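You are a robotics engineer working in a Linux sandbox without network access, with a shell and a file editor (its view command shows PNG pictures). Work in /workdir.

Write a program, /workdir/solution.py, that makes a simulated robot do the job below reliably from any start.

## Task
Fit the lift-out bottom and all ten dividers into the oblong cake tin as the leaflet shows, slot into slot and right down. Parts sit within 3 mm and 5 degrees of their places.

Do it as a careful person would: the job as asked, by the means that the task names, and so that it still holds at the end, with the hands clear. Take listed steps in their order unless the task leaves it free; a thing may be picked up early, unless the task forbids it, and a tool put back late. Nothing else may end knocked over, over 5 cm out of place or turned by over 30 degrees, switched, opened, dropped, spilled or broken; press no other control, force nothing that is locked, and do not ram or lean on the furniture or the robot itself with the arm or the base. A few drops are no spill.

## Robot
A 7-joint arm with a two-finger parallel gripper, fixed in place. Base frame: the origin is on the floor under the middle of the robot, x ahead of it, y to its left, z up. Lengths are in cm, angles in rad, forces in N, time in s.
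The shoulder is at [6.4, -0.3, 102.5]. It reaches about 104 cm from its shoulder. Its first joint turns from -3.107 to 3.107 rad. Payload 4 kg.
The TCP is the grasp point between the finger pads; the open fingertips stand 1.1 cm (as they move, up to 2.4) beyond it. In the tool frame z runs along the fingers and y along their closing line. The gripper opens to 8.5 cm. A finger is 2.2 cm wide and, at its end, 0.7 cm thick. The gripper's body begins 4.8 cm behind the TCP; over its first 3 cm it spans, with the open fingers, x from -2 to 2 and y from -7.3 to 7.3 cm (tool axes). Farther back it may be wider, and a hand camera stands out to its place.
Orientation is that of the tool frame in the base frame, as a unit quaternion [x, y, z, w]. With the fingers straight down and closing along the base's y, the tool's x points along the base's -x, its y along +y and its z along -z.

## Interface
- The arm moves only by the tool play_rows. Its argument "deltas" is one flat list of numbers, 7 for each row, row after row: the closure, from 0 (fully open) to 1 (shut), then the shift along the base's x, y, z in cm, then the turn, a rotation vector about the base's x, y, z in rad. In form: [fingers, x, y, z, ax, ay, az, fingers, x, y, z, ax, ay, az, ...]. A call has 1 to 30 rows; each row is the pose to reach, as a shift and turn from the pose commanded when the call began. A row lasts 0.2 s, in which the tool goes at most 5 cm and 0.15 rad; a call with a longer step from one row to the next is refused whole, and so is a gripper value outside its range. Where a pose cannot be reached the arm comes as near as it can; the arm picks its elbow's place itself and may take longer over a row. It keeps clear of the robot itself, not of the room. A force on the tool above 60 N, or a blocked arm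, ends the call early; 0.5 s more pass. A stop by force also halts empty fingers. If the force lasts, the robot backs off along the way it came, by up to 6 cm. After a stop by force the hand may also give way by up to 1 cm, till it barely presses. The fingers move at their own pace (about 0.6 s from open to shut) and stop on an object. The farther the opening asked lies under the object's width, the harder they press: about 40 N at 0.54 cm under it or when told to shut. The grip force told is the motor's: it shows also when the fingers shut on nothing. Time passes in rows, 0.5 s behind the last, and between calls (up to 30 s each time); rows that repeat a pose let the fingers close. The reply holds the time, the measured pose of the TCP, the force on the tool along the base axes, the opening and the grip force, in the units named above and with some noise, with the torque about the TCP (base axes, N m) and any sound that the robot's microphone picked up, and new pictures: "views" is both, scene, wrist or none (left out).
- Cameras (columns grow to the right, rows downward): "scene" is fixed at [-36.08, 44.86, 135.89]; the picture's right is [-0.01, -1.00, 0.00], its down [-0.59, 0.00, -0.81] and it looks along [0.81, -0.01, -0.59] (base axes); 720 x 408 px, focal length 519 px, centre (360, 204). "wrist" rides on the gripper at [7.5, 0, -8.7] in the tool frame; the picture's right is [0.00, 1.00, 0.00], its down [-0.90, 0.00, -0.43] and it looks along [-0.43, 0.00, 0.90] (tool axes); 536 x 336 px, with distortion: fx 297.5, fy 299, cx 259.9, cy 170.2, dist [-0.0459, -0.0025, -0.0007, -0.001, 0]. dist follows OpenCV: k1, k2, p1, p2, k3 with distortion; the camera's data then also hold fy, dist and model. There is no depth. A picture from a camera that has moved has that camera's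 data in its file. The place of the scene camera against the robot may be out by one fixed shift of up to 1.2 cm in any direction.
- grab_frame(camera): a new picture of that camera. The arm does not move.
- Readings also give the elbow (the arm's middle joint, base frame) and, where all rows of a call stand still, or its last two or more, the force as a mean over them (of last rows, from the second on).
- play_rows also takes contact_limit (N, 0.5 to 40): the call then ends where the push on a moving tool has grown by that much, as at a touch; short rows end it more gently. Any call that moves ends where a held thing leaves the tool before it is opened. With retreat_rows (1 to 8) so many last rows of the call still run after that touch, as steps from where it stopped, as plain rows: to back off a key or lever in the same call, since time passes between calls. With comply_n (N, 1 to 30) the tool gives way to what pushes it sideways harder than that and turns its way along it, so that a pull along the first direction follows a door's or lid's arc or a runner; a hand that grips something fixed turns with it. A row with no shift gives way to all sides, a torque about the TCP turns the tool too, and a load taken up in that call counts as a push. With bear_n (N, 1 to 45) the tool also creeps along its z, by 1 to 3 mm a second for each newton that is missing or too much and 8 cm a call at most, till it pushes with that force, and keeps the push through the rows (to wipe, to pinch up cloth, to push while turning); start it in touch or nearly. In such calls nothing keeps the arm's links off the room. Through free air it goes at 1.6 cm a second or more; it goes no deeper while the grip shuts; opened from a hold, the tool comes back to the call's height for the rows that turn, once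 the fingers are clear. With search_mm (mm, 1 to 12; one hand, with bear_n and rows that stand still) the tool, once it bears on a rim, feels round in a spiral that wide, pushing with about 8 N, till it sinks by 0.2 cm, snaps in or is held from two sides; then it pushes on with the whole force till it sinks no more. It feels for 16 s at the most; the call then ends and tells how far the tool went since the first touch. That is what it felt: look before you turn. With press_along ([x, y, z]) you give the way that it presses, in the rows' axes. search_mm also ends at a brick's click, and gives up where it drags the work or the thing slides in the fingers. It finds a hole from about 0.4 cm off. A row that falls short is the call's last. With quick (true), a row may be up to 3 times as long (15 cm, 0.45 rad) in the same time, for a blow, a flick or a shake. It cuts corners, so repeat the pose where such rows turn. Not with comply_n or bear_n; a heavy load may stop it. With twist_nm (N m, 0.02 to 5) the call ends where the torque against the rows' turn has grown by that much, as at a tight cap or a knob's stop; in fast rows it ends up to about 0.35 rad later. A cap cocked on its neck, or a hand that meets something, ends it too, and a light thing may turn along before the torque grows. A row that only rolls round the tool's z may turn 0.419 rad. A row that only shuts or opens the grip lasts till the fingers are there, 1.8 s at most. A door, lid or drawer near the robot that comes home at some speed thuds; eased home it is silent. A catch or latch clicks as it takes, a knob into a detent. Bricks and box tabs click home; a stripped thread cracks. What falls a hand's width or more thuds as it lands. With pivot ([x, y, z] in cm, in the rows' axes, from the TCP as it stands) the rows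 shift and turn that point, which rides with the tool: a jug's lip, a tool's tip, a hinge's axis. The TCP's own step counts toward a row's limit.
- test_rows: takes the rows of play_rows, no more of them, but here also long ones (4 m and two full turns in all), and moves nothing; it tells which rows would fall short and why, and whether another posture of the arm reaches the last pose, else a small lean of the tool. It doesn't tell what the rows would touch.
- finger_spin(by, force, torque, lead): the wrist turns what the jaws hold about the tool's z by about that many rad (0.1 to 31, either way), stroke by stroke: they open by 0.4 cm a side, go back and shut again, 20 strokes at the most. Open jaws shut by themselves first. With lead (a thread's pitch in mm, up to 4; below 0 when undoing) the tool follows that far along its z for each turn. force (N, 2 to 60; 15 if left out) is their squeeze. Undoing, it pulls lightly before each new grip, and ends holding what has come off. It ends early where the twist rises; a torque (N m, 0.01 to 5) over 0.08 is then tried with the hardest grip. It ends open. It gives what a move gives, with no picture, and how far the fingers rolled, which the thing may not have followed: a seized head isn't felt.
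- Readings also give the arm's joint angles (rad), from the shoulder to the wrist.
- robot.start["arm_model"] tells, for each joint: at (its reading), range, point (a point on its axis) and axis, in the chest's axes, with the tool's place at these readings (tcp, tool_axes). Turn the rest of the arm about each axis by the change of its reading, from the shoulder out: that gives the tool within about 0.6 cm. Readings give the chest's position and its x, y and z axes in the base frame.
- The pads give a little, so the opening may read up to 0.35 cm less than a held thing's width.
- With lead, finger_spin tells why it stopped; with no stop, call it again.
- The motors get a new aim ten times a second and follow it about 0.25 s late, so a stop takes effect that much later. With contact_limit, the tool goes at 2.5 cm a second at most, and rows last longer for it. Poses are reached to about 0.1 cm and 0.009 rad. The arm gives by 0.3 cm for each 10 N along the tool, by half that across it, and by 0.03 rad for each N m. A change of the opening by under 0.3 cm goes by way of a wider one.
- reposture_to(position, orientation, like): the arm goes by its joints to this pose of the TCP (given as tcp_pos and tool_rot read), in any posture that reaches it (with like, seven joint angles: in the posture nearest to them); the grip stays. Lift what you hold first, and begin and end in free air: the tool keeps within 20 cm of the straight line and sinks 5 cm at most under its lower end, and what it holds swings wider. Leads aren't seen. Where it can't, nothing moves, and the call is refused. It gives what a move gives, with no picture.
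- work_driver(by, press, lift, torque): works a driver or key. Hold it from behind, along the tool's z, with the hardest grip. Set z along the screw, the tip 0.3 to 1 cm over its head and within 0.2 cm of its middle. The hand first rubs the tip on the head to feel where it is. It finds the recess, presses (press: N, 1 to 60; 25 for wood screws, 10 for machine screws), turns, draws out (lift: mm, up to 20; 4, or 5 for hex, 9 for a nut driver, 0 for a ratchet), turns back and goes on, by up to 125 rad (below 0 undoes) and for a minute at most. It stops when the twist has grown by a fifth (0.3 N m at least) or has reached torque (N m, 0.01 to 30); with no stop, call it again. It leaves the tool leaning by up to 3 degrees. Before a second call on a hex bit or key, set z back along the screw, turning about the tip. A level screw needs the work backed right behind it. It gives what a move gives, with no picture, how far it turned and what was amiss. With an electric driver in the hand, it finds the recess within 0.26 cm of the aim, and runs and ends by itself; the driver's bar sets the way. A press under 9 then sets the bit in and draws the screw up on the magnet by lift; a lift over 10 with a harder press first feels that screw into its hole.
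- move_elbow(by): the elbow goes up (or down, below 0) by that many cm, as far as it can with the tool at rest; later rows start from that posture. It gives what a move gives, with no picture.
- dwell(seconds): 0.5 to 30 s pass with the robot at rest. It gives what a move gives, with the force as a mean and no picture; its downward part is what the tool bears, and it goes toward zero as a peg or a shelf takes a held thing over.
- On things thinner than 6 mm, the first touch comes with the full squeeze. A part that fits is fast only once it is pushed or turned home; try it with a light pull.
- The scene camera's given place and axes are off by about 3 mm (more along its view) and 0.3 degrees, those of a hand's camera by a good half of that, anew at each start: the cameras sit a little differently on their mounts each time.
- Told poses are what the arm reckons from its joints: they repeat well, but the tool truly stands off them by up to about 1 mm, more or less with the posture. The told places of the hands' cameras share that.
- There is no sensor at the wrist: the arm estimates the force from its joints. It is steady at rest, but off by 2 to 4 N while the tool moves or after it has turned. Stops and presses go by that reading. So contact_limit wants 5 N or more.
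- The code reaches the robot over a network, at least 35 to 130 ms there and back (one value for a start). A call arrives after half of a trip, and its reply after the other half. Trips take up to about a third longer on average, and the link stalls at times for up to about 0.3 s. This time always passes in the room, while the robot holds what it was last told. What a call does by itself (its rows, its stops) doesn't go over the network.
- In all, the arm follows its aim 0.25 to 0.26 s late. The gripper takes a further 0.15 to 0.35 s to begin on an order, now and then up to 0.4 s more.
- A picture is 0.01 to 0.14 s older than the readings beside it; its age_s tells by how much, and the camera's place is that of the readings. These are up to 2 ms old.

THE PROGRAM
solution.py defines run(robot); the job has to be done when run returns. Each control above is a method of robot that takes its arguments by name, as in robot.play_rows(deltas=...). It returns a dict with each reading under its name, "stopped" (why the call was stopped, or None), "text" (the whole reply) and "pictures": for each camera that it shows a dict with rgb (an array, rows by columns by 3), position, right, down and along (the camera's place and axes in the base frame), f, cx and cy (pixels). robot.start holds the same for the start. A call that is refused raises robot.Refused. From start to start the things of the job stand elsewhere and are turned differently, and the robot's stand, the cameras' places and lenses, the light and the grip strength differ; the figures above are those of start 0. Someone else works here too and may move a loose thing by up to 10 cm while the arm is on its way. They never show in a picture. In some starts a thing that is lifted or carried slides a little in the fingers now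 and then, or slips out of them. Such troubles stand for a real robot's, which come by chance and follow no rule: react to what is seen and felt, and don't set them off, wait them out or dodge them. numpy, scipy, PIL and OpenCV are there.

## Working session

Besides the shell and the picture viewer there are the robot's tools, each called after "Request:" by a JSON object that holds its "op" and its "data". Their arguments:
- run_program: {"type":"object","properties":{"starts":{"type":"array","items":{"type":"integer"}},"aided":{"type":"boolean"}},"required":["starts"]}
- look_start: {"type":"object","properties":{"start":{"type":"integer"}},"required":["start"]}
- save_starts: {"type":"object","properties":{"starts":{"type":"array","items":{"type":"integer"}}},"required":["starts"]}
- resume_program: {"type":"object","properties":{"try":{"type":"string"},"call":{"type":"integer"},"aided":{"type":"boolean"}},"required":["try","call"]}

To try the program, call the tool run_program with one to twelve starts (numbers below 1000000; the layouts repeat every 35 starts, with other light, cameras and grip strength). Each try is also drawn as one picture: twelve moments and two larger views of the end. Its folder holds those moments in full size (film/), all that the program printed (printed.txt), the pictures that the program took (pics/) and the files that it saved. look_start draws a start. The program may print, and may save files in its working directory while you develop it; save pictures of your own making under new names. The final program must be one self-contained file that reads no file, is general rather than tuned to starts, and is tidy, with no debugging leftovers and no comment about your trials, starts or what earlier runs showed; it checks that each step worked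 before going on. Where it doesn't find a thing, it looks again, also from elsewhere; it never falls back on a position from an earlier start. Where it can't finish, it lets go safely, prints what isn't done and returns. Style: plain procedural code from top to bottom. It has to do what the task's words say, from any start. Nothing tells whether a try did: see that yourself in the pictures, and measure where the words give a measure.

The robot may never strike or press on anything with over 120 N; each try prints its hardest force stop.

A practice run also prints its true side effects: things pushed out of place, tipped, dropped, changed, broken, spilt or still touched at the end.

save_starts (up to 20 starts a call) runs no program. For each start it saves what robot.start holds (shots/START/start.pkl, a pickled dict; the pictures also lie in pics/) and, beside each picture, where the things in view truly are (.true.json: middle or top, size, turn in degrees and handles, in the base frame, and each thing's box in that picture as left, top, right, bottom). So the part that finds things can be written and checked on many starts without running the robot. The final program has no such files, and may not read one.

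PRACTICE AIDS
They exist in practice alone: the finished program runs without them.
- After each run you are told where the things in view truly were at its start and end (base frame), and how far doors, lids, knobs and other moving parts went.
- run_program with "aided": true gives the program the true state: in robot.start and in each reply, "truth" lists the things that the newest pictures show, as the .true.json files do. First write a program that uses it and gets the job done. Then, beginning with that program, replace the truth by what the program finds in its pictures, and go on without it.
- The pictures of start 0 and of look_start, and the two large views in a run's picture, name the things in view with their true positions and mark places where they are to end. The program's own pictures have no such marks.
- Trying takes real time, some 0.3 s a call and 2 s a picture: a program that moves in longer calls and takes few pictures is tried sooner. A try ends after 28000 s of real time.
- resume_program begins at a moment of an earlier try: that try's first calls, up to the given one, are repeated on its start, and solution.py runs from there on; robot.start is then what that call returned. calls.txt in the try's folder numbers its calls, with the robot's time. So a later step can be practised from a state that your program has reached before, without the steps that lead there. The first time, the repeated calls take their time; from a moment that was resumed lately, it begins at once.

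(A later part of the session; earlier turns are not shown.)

View /workdir/tmp/s0.png

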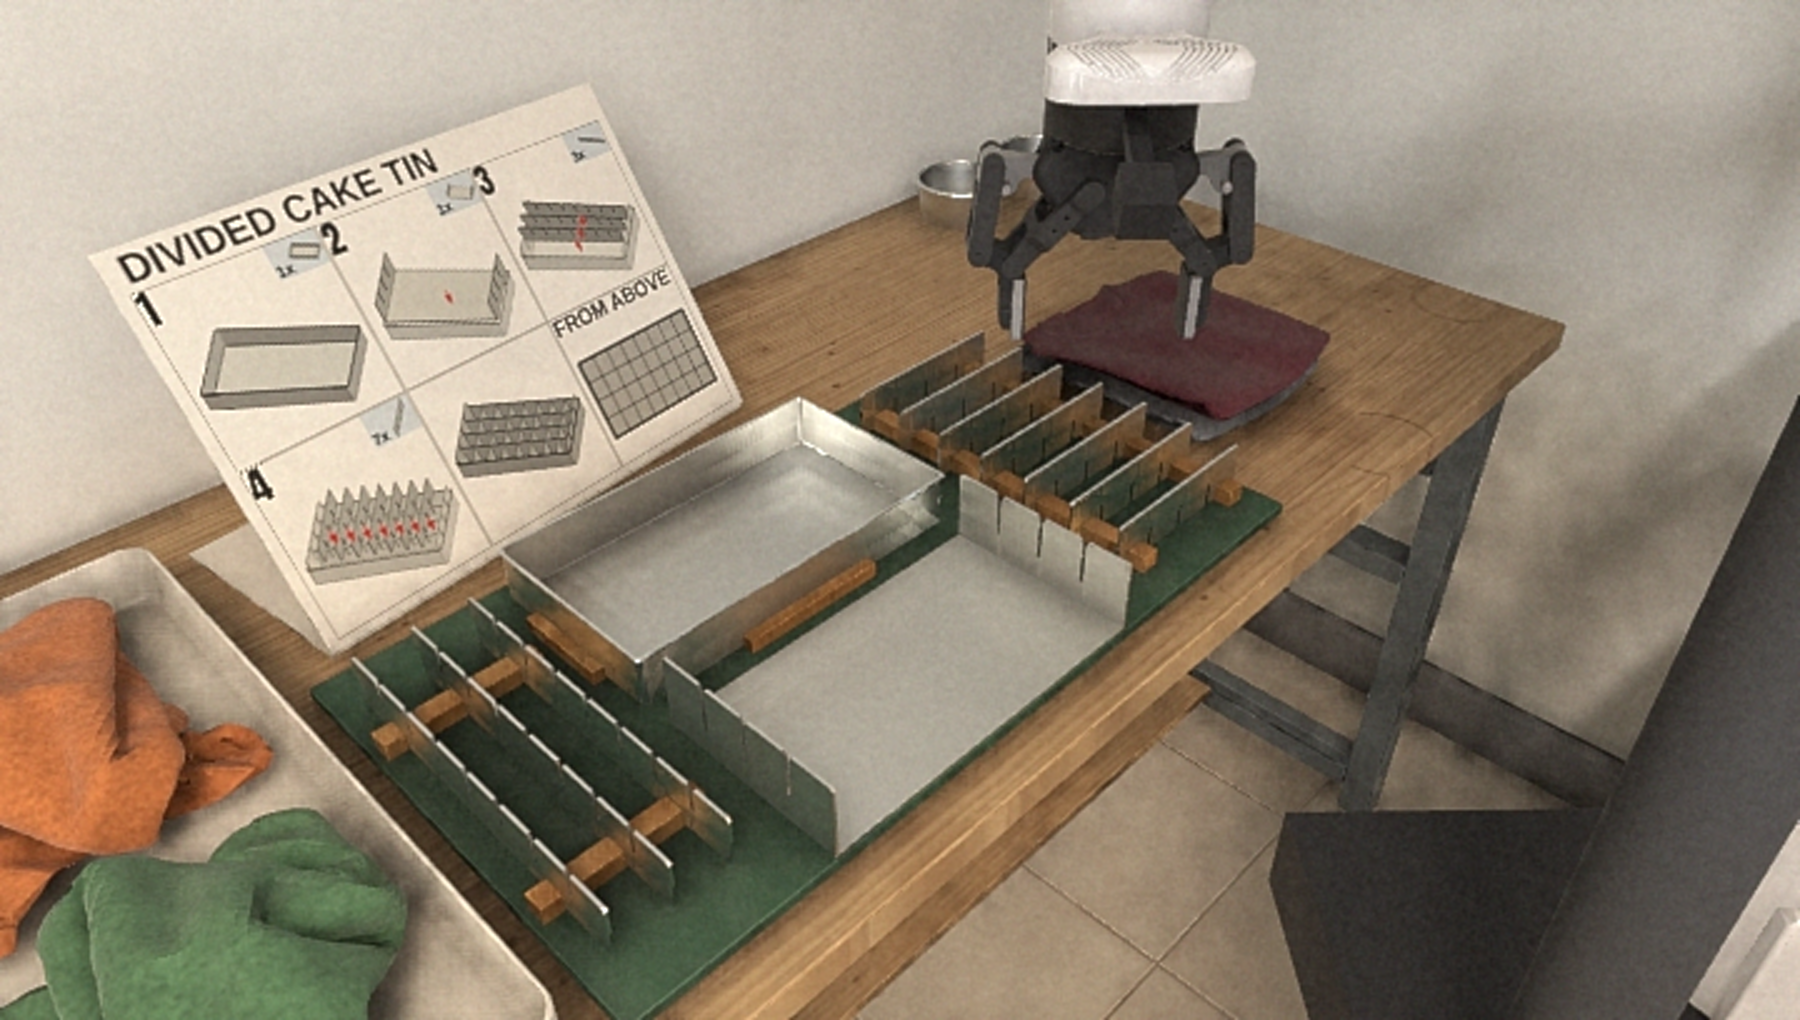

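View /workdir/tmp/m0.png

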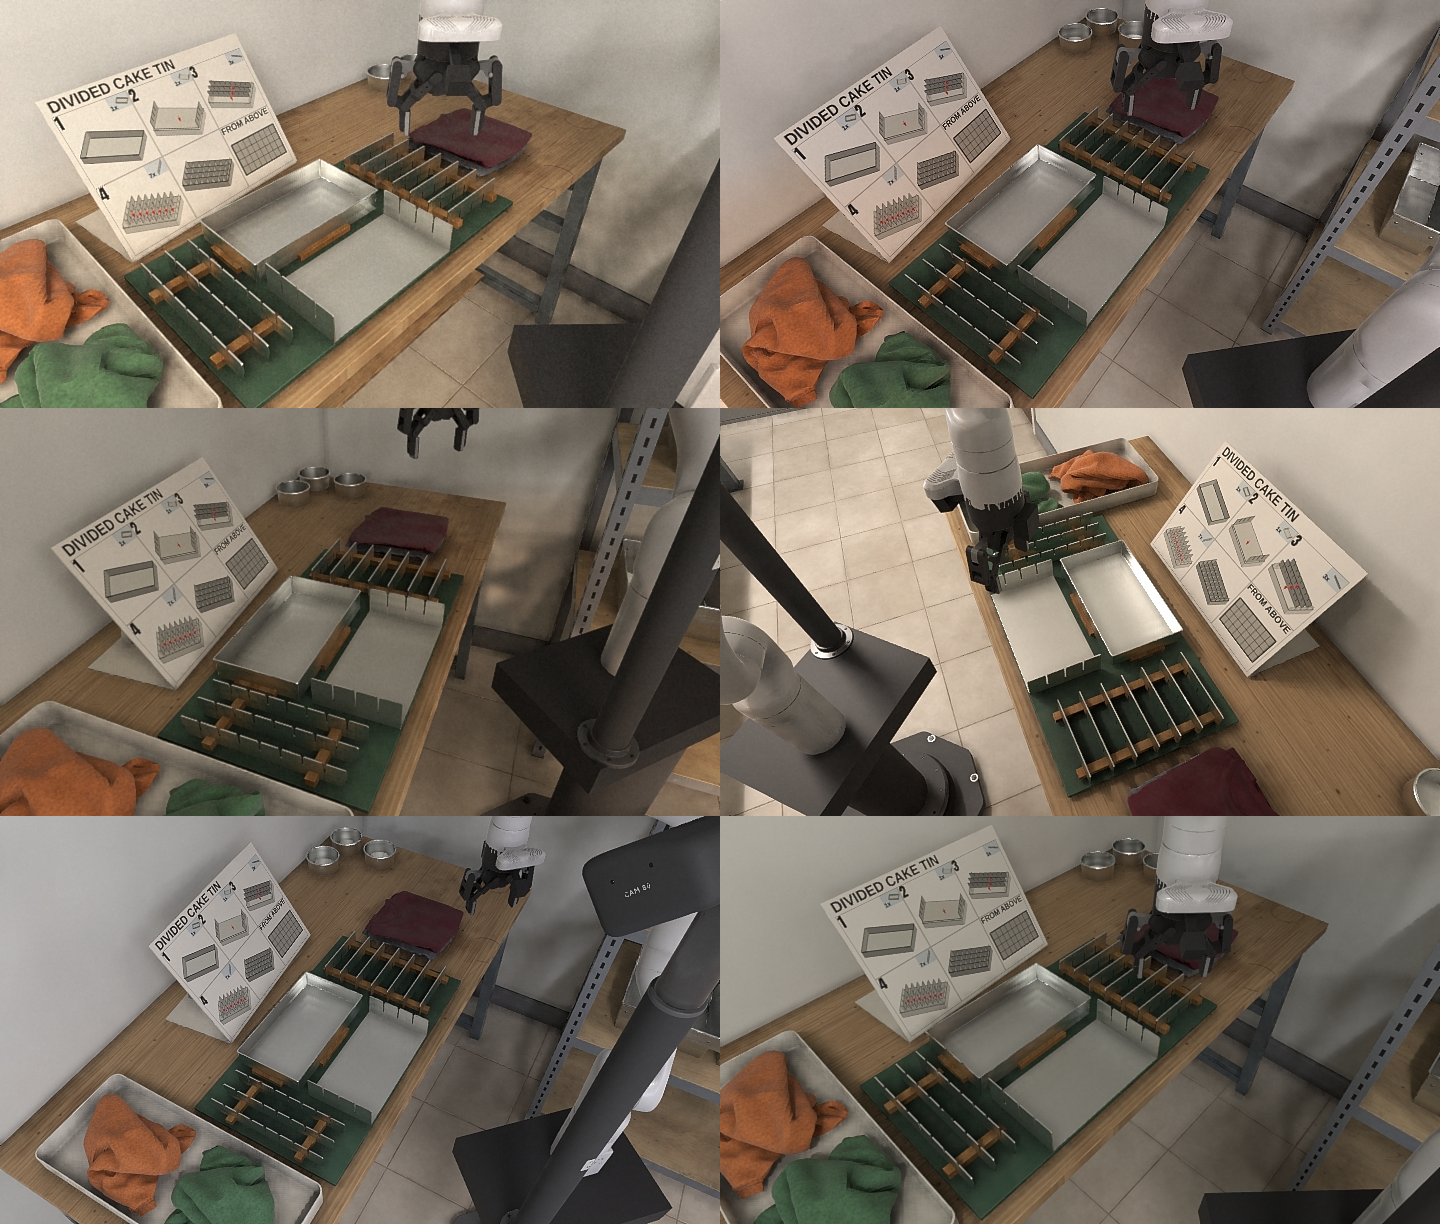

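```bash
cd /workdir; python3 -c "
import pickle,json,numpy as np,cv2
ims=[];w=[]
for s in [7,24,11,12,13,19,21,23,32,33,14,22]:
    d=pickle.load(open(f'shots/{s}/start.pkl','rb'))
    ims.append(cv2.resize(d['pictures']['scene']['rgb'],(600,340),interpolation=cv2.INTER_AREA))
m=np.vstack([np.hstack(ims[i:i+3]) for i in (0,3,6,9)])
cv2.imwrite('tmp/m.png',m[...,::-1])
c,s_=np.cos(-np.pi/4),np.sin(-np.pi/4)
U=np.array([c,s_]);V=np.array([-s_,c])
for s in range(35):
    t=json.load(open(f'shots/{s}/pics/000_scene.true.json'))['things']
    L=[x for x in t if x['name']=='long divider']; S=[x for x in t if x['name']=='short divider']
    o=np.array(S[0]['centre'][:2])+np.array([37.8-44.9,49.1-23.0])
    def uv(x): p=np.array(x['centre'][:2])-o; return '(%.1f %.1f %d)'%(p@U,p@V,x['yaw'])
    print(s,'%.1f %.1f'%(o@U,o@V),' '.join(uv(x) for x in t if x['name'] in('lift-out bottom','oblong cake tin','long divider')), ' '.join(uv(x) for x in S[::3]))
"
```

```text
0 -8.0 61.4 (-3.0 -10.0 -45) (-29.8 0.1 45) (-25.6 0.0 45) (-21.4 0.1 45) (-3.0 8.3 -45) (23.5 -13.4 -45) (23.5 -0.0 -45) (23.5 13.6 -45)
1 7.0 61.4 (-3.0 -10.0 -45) (-29.8 0.1 45) (-25.6 0.0 45) (-21.4 0.1 45) (-3.0 8.3 -45) (23.5 -13.4 -45) (23.5 0.1 -45) (23.5 13.6 -45)
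2 -7.9 56.4 (-3.1 -9.9 -45) (-29.9 0.1 45) (-25.7 0.1 45) (-21.4 0.1 45) (-3.1 8.3 -45) (23.5 -13.4 -45) (23.4 0.1 -45) (23.5 13.6 -45)
3 2.1 61.4 (-3.0 -10.0 -45) (-29.8 0.0 45) (-25.7 0.1 45) (-21.4 0.1 45) (-3.1 8.3 -45) (23.5 -13.4 -45) (23.4 0.1 -45) (23.5 13.6 -45)
4 7.0 61.4 (-3.0 -10.0 -45) (-29.8 0.1 45) (-25.6 0.0 45) (-21.4 0.1 45) (23.5 -13.4 -45) (23.5 0.1 -45) (23.5 13.6 -45)
5 2.1 66.4 (-3.1 -9.9 -45) (-29.8 0.1 45) (-25.7 0.1 45) (-21.4 0.1 45) (-3.0 8.4 -45) (23.5 -13.4 -45) (23.5 0.1 -45) (23.5 13.6 -45)
6 12.0 56.4 (-3.0 -10.0 -45) (-29.8 0.1 45) (-25.7 0.1 45) (-21.4 0.1 45) (-3.0 8.4 -45) (23.5 -13.4 -45) (23.5 0.1 -45) (23.5 13.6 -45)
7 2.1 51.4 (-2.2 -12.5 136) (-29.8 0.1 45) (-25.7 0.1 45) (-21.4 0.1 45) (-3.0 8.4 -45) (23.5 -13.4 -45) (23.4 0.1 -45) (23.5 13.6 -45)
8 7.0 61.4 (-3.0 -10.0 -45) (-29.8 0.1 45) (-25.6 0.0 45) (-21.4 0.1 45) (-3.0 8.3 -45) (23.5 -13.4 -45) (23.5 0.1 -45) (23.5 13.6 -45)
9 -3.0 61.4 (-3.0 -9.8 -45) (-29.8 0.1 45) (-25.6 0.1 45) (-21.4 0.1 45) (-3.0 8.4 -45) (23.5 -13.4 -45) (23.5 0.1 -45) (23.5 13.6 -45)
10 2.0 56.4 (-3.0 -9.9 -45) (-29.8 0.1 45) (-25.5 0.1 45) (-21.4 0.1 45) (23.5 -13.4 -45) (23.5 0.1 -45) (23.5 13.6 -45)
11 -7.9 56.4 (-3.1 -9.9 -45) (-29.9 0.1 45) (-25.7 0.1 45) (-21.4 0.1 45) (23.5 -13.4 -45) (23.4 0.1 -45) (23.5 13.6 -45)
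12 2.1 66.4 (-3.1 -9.9 -45) (-29.8 0.1 45) (-25.7 0.1 45) (-21.4 0.1 45) (23.5 -13.4 -45) (23.5 0.1 -45) (23.5 13.6 -45)
13 7.0 66.4 (-3.0 -9.9 -45) (-29.8 0.1 45) (-25.6 0.1 45) (-21.4 0.1 45) (23.5 -13.4 -45) (23.5 0.1 -45) (23.5 13.6 -45)
14 2.1 66.4 (-3.1 -9.9 -45) (-29.8 0.1 45) (-25.7 0.1 45) (-21.4 0.1 45) (23.5 -13.4 -45) (23.5 0.1 -45) (23.5 13.6 -45)
15 7.1 56.4 (-3.1 -9.9 -45) (-29.9 0.1 45) (-25.7 0.1 45) (-21.4 0.1 45) (23.5 -13.4 -45) (23.4 0.1 -45) (23.5 13.6 -45)
16 2.1 66.4 (-3.1 -9.9 -45) (-29.8 0.1 45) (-25.7 0.1 45) (-21.4 0.1 45) (23.5 -13.4 -45) (23.5 0.1 -45) (23.5 13.6 -45)
17 12.0 61.4 (-3.0 -9.8 -45) (-29.8 0.1 45) (-25.6 0.1 45) (-21.4 0.1 45) (-3.0 8.4 -45) (23.5 -13.4 -45) (23.5 0.1 -45) (23.5 13.6 -45)
18 2.0 56.4 (-3.0 -9.9 -45) (-29.8 0.1 45) (-25.5 0.1 45) (-21.4 0.1 45) (-3.0 8.3 -45) (23.5 -13.4 -45) (23.5 0.1 -45) (23.5 13.6 -45)
19 7.0 66.4 (-3.0 -9.9 -45) (-29.8 0.1 45) (-25.6 0.1 45) (-21.4 0.1 45) (23.5 -13.4 -45) (23.5 0.1 -45) (23.5 13.6 -45)
20 2.1 61.4 (-3.0 -10.0 -45) (-29.8 0.0 45) (-25.7 0.1 45) (-21.4 0.1 45) (-3.1 8.3 -45) (23.5 -13.4 -45) (23.4 0.1 -45) (23.5 13.6 -45)
21 2.1 51.4 (-3.1 -9.9 -45) (-29.8 0.1 45) (-25.7 0.1 45) (-21.4 0.1 45) (-3.0 8.4 -45) (23.5 -13.4 -45) (23.4 0.1 -45) (23.5 13.6 -45)
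22 -3.0 56.4 (-3.0 -10.0 -45) (-29.8 0.1 45) (-25.7 0.1 45) (-21.4 0.1 45) (23.5 -13.4 -45) (23.4 0.1 -45) (23.5 13.6 -45)
23 -3.0 66.5 (-3.0 -10.0 -45) (-29.8 0.0 45) (-25.6 0.0 45) (-21.4 0.1 45) (23.5 -13.4 -45) (23.5 -0.0 -45) (23.5 13.6 -45)
24 7.0 51.4 (-0.1 -11.1 135) (-29.8 0.1 45) (-25.6 0.1 45) (-21.4 0.1 45) (23.5 -13.4 -45) (23.5 0.1 -45) (23.5 13.6 -45)
25 12.0 56.4 (-3.0 -10.0 -45) (-29.8 0.1 45) (-25.7 0.1 45) (-21.4 0.1 45) (-3.0 8.4 -45) (23.5 -13.4 -45) (23.5 0.1 -45) (23.5 13.6 -45)
26 -3.0 61.4 (-3.0 -9.8 -45) (-29.8 0.1 45) (-25.6 0.1 45) (-21.4 0.1 45) (23.5 -13.4 -45) (23.5 0.1 -45) (23.5 13.6 -45)
27 7.0 66.4 (-3.0 -9.9 -45) (-29.8 0.1 45) (-25.6 0.1 45) (-21.4 0.1 45) (23.5 -13.4 -45) (23.5 0.1 -45) (23.5 13.6 -45)
28 -3.0 56.4 (-3.0 -10.0 -45) (-29.8 0.1 45) (-25.7 0.1 45) (-21.4 0.1 45) (-3.0 8.4 -45) (23.5 -13.4 -45) (23.4 0.1 -45) (23.5 13.6 -45)
29 2.0 56.4 (-3.0 -9.9 -45) (-29.8 0.1 45) (-25.5 0.1 45) (-21.4 0.1 45) (-3.0 8.3 -45) (23.5 -13.4 -45) (23.5 0.1 -45) (23.5 13.6 -45)
30 7.0 66.4 (-3.0 -9.9 -45) (-29.8 0.1 45) (-25.6 0.1 45) (-21.4 0.1 45) (-3.0 8.4 -45) (23.5 -13.4 -45) (23.5 0.1 -45) (23.5 13.6 -45)
31 2.1 61.4 (-3.0 -10.0 -45) (-29.8 0.0 45) (-25.7 0.1 45) (-21.4 0.1 45) (-3.1 8.3 -45) (23.5 -13.4 -45) (23.4 0.1 -45) (23.5 13.6 -45)
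32 2.1 61.4 (-3.0 -10.0 -45) (-29.8 0.0 45) (-25.7 0.1 45) (-21.4 0.1 45) (23.5 -13.4 -45) (23.4 0.1 -45) (23.5 13.6 -45)
33 -3.0 56.4 (-3.0 -10.0 -45) (-29.8 0.1 45) (-25.7 0.1 45) (-21.4 0.1 45) (-3.0 8.4 -45) (23.5 -13.4 -45) (23.4 0.1 -45) (23.5 13.6 -45)
34 2.1 61.4 (-3.0 -10.0 -45) (-29.8 0.0 45) (-25.7 0.1 45) (-21.4 0.1 45) (-3.1 8.3 -45) (23.5 -13.4 -45) (23.4 0.1 -45) (23.5 13.6 -45)
```

View /workdir/tmp/m.png

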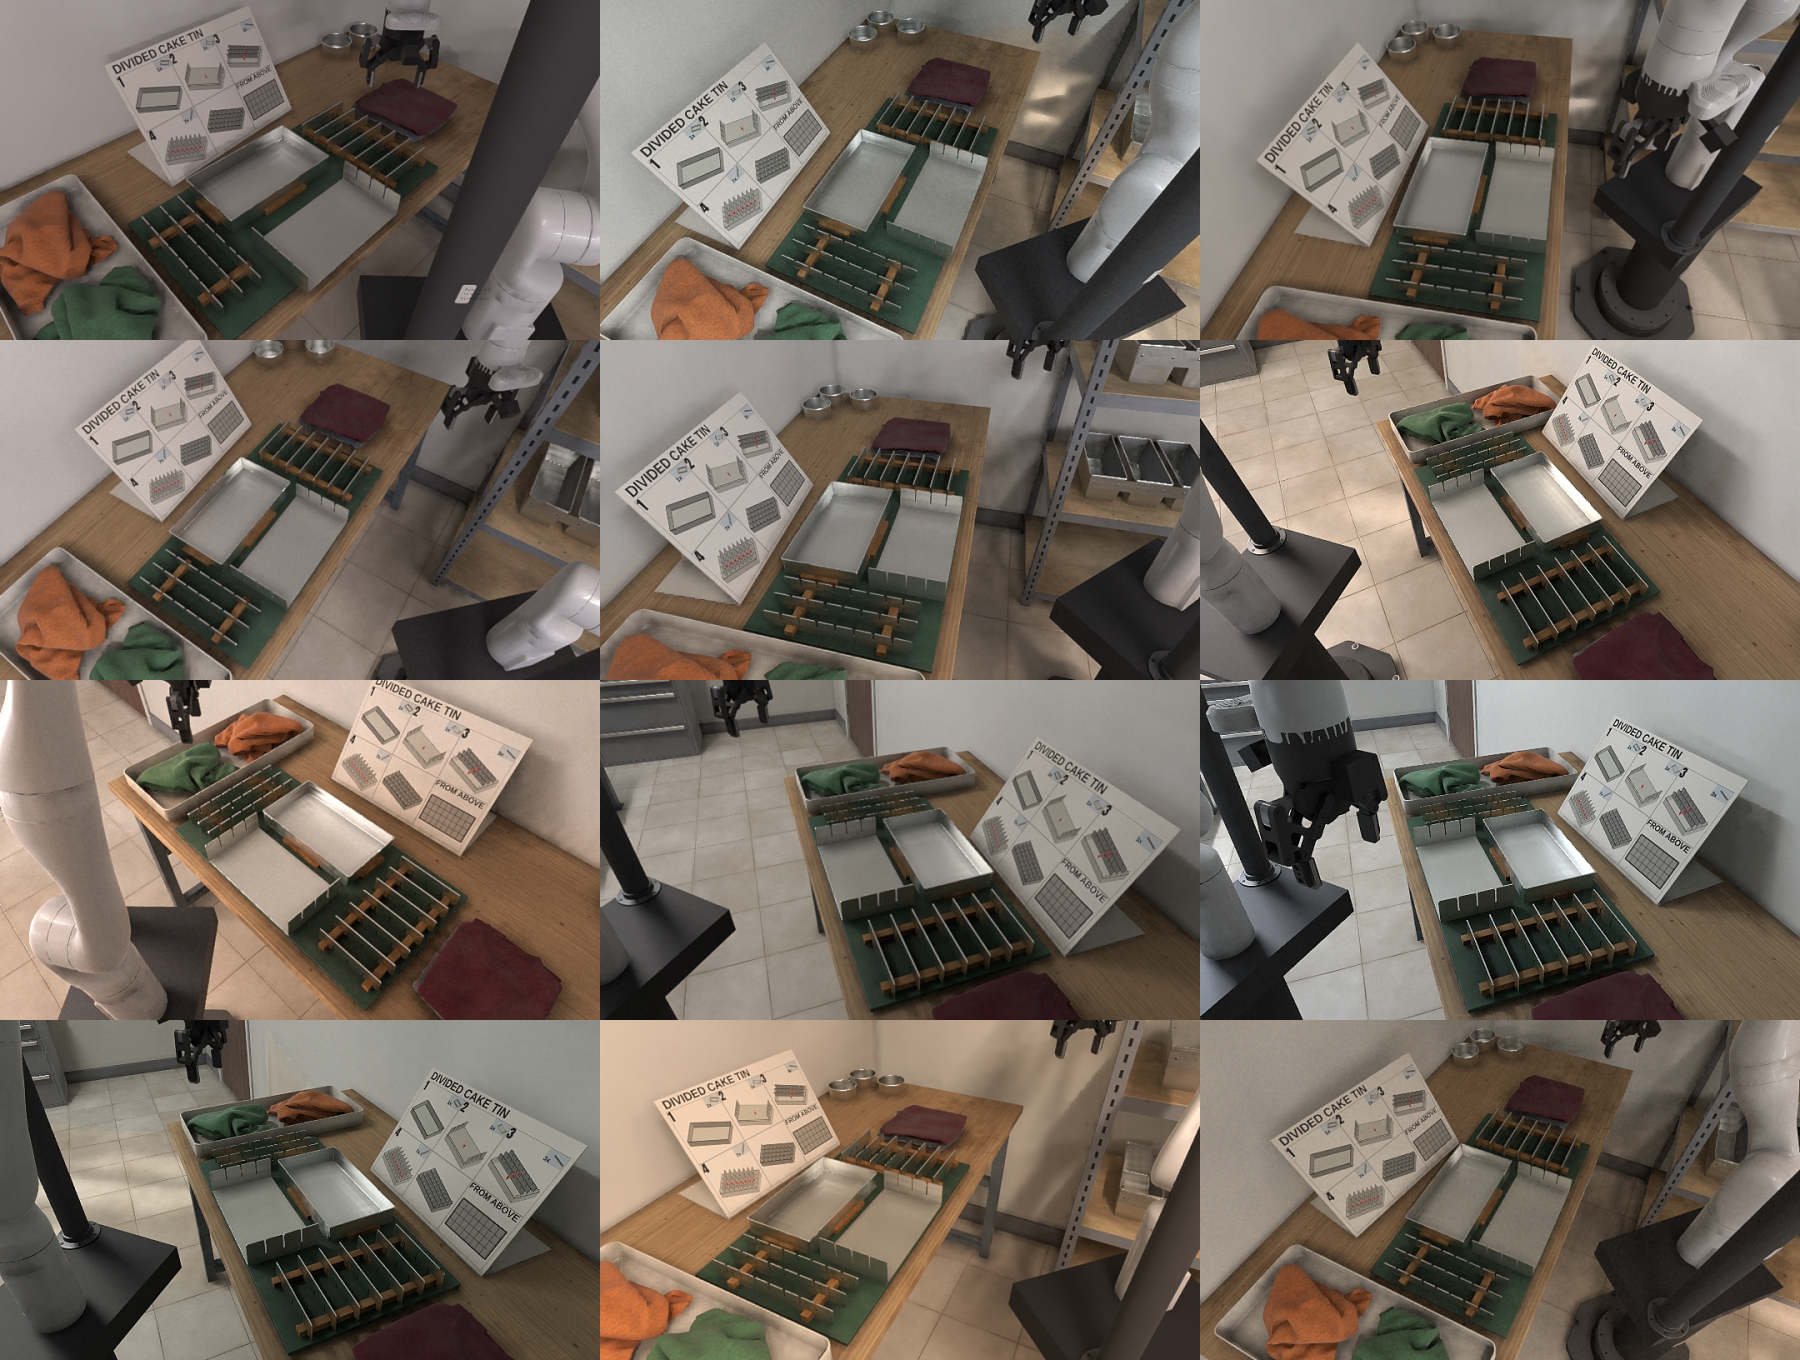

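```bash
cd /workdir; cat > explib.py <<'EOF'
import numpy as np, pickle, cv2
from scipy.spatial.transform import Rotation as Rot
S={}
def keep(r):
    S['r']=r; return r
def pose():
    r=S['r']; return np.array(r['tcp_pos']),Rot.from_quat(r['tool_rot']).as_matrix()
def down(a,tilt=0.0,roll=0.0):
    x=np.array([np.cos(a),np.sin(a),0]);z=np.array([0,0,-1.]);R=np.c_[x,np.cross(z,x),z]
    return R@Rot.from_rotvec([0,tilt,0]).as_matrix()@Rot.from_rotvec([roll,0,0]).as_matrix()
def go(robot,p,R,g,step=3.0,hold=1,**kw):
    p0,R0=pose(); d=np.array(p)-p0; w=Rot.from_matrix(R@R0.T).as_rotvec()
    n=int(max(1,np.ceil(np.linalg.norm(d)/step),np.ceil(np.linalg.norm(w)/0.14)))
    rows=[[g,*(d*k/n),*(w*k/n)] for k in range(1,n+1)]
    rows+= [rows[-1]]*hold
    return keep(robot.play_rows(deltas=[float(v) for r in rows[:30] for v in r],**kw))
def snap(robot,name,cam='wrist'):
    r=robot.grab_frame(camera=cam)
    pic=r['pictures'][cam]
    pickle.dump(dict(pic=pic,r={k:v for k,v in S['r'].items() if k!='pictures'},truth=r.get('truth')),open(name+'.pkl','wb'))
    return r
def brief(r):
    return 't%.1f p%s F%s T%s op%.2f ff%.1f %s'%(r['t'],r['tcp_pos'],r['wrist_force'],r['wrist_torque'],r['opening'],r['finger_force'],r['stopped'])
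EOF
cat explib.py > solution.py; cat >> solution.py <<'EOF'
def run(robot):
    keep(robot.start)
    print(robot.start['truth'])
    o=np.array([44.9,42.1,0]); a0=-np.pi/4
    U=np.array([np.cos(a0),np.sin(a0),0]);V=np.array([-np.sin(a0),np.cos(a0),0]);Z=np.array([0,0,1.])
    def at(u,v,z,a,name,tilt=0,g=0):
        r=go(robot,o+u*U+v*V+z*Z,down(a0+a,tilt),g)
        r=go(robot,o+u*U+v*V+z*Z,down(a0+a,tilt),g)
        print(name,brief(r),r['joint angles'])
        return snap(robot,name)
    pi=np.pi
    r=at(-3,-8,108,-pi/2,'a0'); print(r['text'], r.keys()); print(S['r']['text'])
    at(-3,-4,98,-pi/2,'a1')
    at(-3,8,90,-pi/2,'a2')
    at(-22,0,92,-pi/2,'a3')
    at(-25,0,84,-pi,'a4')
    at(-25,8,84,-pi,'a5')
    at(-25,-8,84,-pi,'a6',tilt=-0.3)
    at(-14,-10,86,-pi,'a7')
    at(9,-10,86,-pi,'a8',tilt=-0.3)
    at(9,8,84,-pi,'a9')
    at(23,0,90,-pi,'a10')
    at(23,-13,86,-pi/2,'a11',tilt=-0.3)
    at(23,-17,84,-pi/2,'a12',tilt=-0.5)
    at(-3,0,83,-pi/2,'a13')
EOF
```

```text
(no output)
```

Request:
{"op": "run_program", "data": {"starts": [3], "aided": true}}

```text
start 3: the program ran to its end; ended at 44 s after 42 calls; force stops 0; side effects: none; picture: runs/004_start3/film.png
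truly, at the start (base frame, cm): lift-out bottom middle [35.7, 37.1, 77.1], turned -45.0 degrees; long divider middle [23.8, 63.1, 76.2], turned 45.0 degrees; long divider middle [26.8, 60.2, 76.2], turned 45.0 degrees; long divider middle [29.8, 57.2, 76.2], turned 45.0 degrees; short divider middle [52.0, 15.9, 76.2], turned -45.0 degrees; short divider middle [55.2, 19.1, 76.2], turned -45.0 degrees; short divider middle [58.3, 22.3, 76.2], turned -45.0 degrees; short divider middle [61.5, 25.5, 76.2], turned -45.0 degrees; short divider middle [64.7, 28.6, 76.2], turned -45.0 degrees; short divider middle [67.9, 31.8, 76.2], turned -45.0 degrees; short divider middle [71.1, 35.0, 76.2], turned -45.0 degrees; divider board middle [44.9, 42.1, 74.3], turned -45.0 degrees; oblong cake tin middle [48.6, 50.1, 76.4], turned -45.0 degrees
truly, at the end (base frame, cm): lift-out bottom middle [35.7, 37.1, 77.1], turned -45.0 degrees; long divider middle [23.8, 63.1, 76.2], turned 45.0 degrees; long divider middle [26.8, 60.2, 76.2], turned 45.0 degrees; long divider middle [29.8, 57.2, 76.2], turned 45.0 degrees; short divider middle [52.0, 15.9, 76.2], turned -45.0 degrees; short divider middle [55.2, 19.1, 76.2], turned -45.0 degrees; short divider middle [58.3, 22.3, 76.2], turned -45.0 degrees; short divider middle [61.5, 25.5, 76.2], turned -45.0 degrees; short divider middle [64.7, 28.6, 76.2], turned -45.0 degrees; short divider middle [67.9, 31.8, 76.2], turned -45.0 degrees; short divider middle [71.1, 35.0, 76.2], turned -45.0 degrees; divider board middle [44.9, 42.1, 74.3], turned -45.0 degrees; oblong cake tin middle [48.6, 50.1, 76.4], turned -45.0 degrees; leaflet middle [71.9, 64.3, 86.3], turned -45.0 degrees; green t-shirt middle [10.3, 72.5, 76.0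], its own corners (two of the hem, then the upper outer ends) [[8.6, 77.2, 73.6], [9.8, 71.1, 76.1], [10.4, 85.1, 73.6], [2.3, 68.8, 73.5]], the middle of its top edge [22.9, 73.8, 73.7], 20% lying open
 'foot_top_z': [74.2, 78.6]}]
a0 t2.9 p[37.07, 38.53, 108.01] F[-0.9, 0.3, 1.0] T[-0.18, -0.31, -0.07] op8.50 ff0.0 None [0.696, 0.468, -0.339, 1.168, 0.152, 1.527, 2.918]
taken dict_keys(['stopped', 'text', 'taken', 'truth', 'pictures'])
t: 2.9
tcp_pos: [37.07, 38.53, 108.01]
tool_rot: [-0.382, 0.924, 0.001, 0.002]
wrist_force: [-0.9, 0.3, 1.0]
wrist_torque: [-0.18, -0.31, -0.07]
opening: 8.5
finger_force: 0.0
joint angles: [0.696, 0.468, -0.339, 1.168, 0.152, 1.527, 2.918]
elbow: [20.8, 11.58, 140.1]
joints allow a turn about the tool's z of: [6.283, -0.175]
chest position: [-0.01, 0.01, 102.49]
chest axes: [[1.0, 0.0, 0.0], [0.0, 1.0, 0.0], [0.0, 0.0, 1.0]]
a1 t5.5 p[39.96, 41.36, 97.98] F[-0.4, -0.3, -0.1] T[-0.01, -0.34, -0.08] op8.50 ff0.0 None [0.712, 0.613, -0.304, 1.246, 0.176, 1.312, 2.915]
a2 t8.4 p[48.45, 49.89, 90.0] F[-1.1, -0.4, -0.4] T[-0.09, -0.56, -0.04] op8.50 ff0.0 None [0.775, 0.977, -0.274, 0.785, 0.234, 1.396, 2.955]
a3 t11.6 p[29.43, 57.63, 92.01] F[0.0, 1.0, 0.2] T[-0.15, -0.3, -0.12] op8.50 ff0.0 None [1.072, 0.871, -0.272, 0.944, 0.209, 1.351, 2.63]
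a4 t15.8 p[27.23, 59.8, 84.0] F[1.1, 0.8, 0.1] T[-0.23, 0.2, -0.19] op8.50 ff0.1 None [1.258, 0.955, 0.072, 1.004, -0.063, 1.187, 1.164]
a5 t18.2 p[32.83, 65.46, 83.97] F[-1.2, 1.3, 0.3] T[-0.25, -0.21, -0.11] op8.50 ff0.0 None [1.194, 1.216, 0.072, 0.419, -0.066, 1.51, 1.194]
a6 t21.2 p[21.54, 54.17, 84.05] F[-0.4, 2.7, -0.8] T[-0.5, 0.04, -0.04] op8.50 ff0.1 None [1.513, 0.922, 0.206, 1.131, 0.087, 1.274, 0.948]
a7 t23.9 p[27.99, 44.95, 85.99] F[-1.5, 0.1, 0.0] T[-0.12, -0.22, -0.11] op8.50 ff0.2 None [1.171, 0.641, 0.091, 1.59, -0.065, 0.915, 1.299]
a8 t27.3 p[44.18, 28.78, 85.97] F[1.2, 1.2, -0.3] T[-0.12, 0.25, -0.27] op8.50 ff0.1 None [1.012, 0.621, 0.267, 1.709, 0.201, 0.84, 1.428]
a9 t30.5 p[56.95, 41.43, 84.03] F[-1.6, 0.5, -0.4] T[-0.12, -0.24, -0.14] op8.50 ff0.1 None [0.703, 1.014, 0.072, 0.871, -0.07, 1.258, 1.71]
a10 t33.5 p[61.11, 25.8, 89.99] F[-0.4, 0.8, 1.8] T[-0.14, 0.04, -0.28] op8.50 ff0.0 None [0.471, 0.826, 0.073, 1.073, -0.052, 1.241, 1.951]
a11 t37.7 p[51.97, 16.66, 85.97] F[0.4, 0.4, 0.6] T[-0.17, -0.14, -0.02] op8.50 ff0.1 None [-0.298, 0.667, -0.824, 1.904, 0.691, 0.565, 3.028]
a12 t40.1 p[49.11, 13.8, 83.99] F[0.1, 1.3, 1.2] T[-0.27, -0.15, -0.25] op8.50 ff0.1 None [-0.408, 0.606, -0.691, 2.203, 0.97, 0.079, 2.859]
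a13 t44.1 p[42.88, 44.14, 83.06] F[-0.9, 0.2, -0.6] T[-0.06, -0.5, -0.13] op8.50 ff0.2 None [0.496, 0.983, -0.798, 1.285, 0.703, 1.162, 2.583]
```

```bash
cd /workdir; ls runs/004_start3 runs/004_start3/pics | head -40; cat > mont.py <<'EOF'
import sys,pickle,cv2,numpy as np
# mont.py out scale cols files...
out,sc,cols=sys.argv[1],float(sys.argv[2]),int(sys.argv[3])
ims=[]
for f in sys.argv[4:]:
    im=pickle.load(open(f,'rb'))['pic']['rgb'][...,::-1] if f.endswith('.pkl') else cv2.imread(f)
    im=cv2.resize(im,None,fx=sc,fy=sc,interpolation=cv2.INTER_CUBIC if sc>=1 else cv2.INTER_AREA)
    if ims and im.shape!=ims[0].shape: im=cv2.resize(im,ims[0].shape[1::-1],interpolation=cv2.INTER_AREA)
    cv2.putText(im,f.split('/')[-1],(4,14),0,0.5,(0,255,255),1)
    ims.append(im)
while len(ims)%cols: ims.append(ims[0]*0)
cv2.imwrite(out,np.vstack([np.hstack(ims[i:i+cols]) for i in range(0,len(ims),cols)]))
EOF
D=$(dirname $(find runs/004_start3 -name a0.pkl)); echo $D; python3 mont.py tmp/m.png 1.7 2 $D/a{0,1,2,3,4,5}.pkl;  python3 mont.py tmp/m2.png 1.7 2 $D/a{7,8,9,11,12,13}.pkl
```

```text
runs/004_start3:
a0.pkl
a1.pkl
a10.pkl
a11.pkl
a12.pkl
a13.pkl
a2.pkl
a3.pkl
a4.pkl
a5.pkl
a6.pkl
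a7.pkl
a8.pkl
a9.pkl
calls.txt
film
film.png
pics
printed.txt
solution.py

runs/004_start3/pics:
000_scene.json
000_scene.png
000_wrist.json
000_wrist.png
003_wrist.json
003_wrist.png
007_wrist.json
007_wrist.png
010_wrist.json
010_wrist.png
014_wrist.json
014_wrist.png
018_wrist.json
018_wrist.png
021_wrist.json
021_wrist.png
025_wrist.json
runs/004_start3
```

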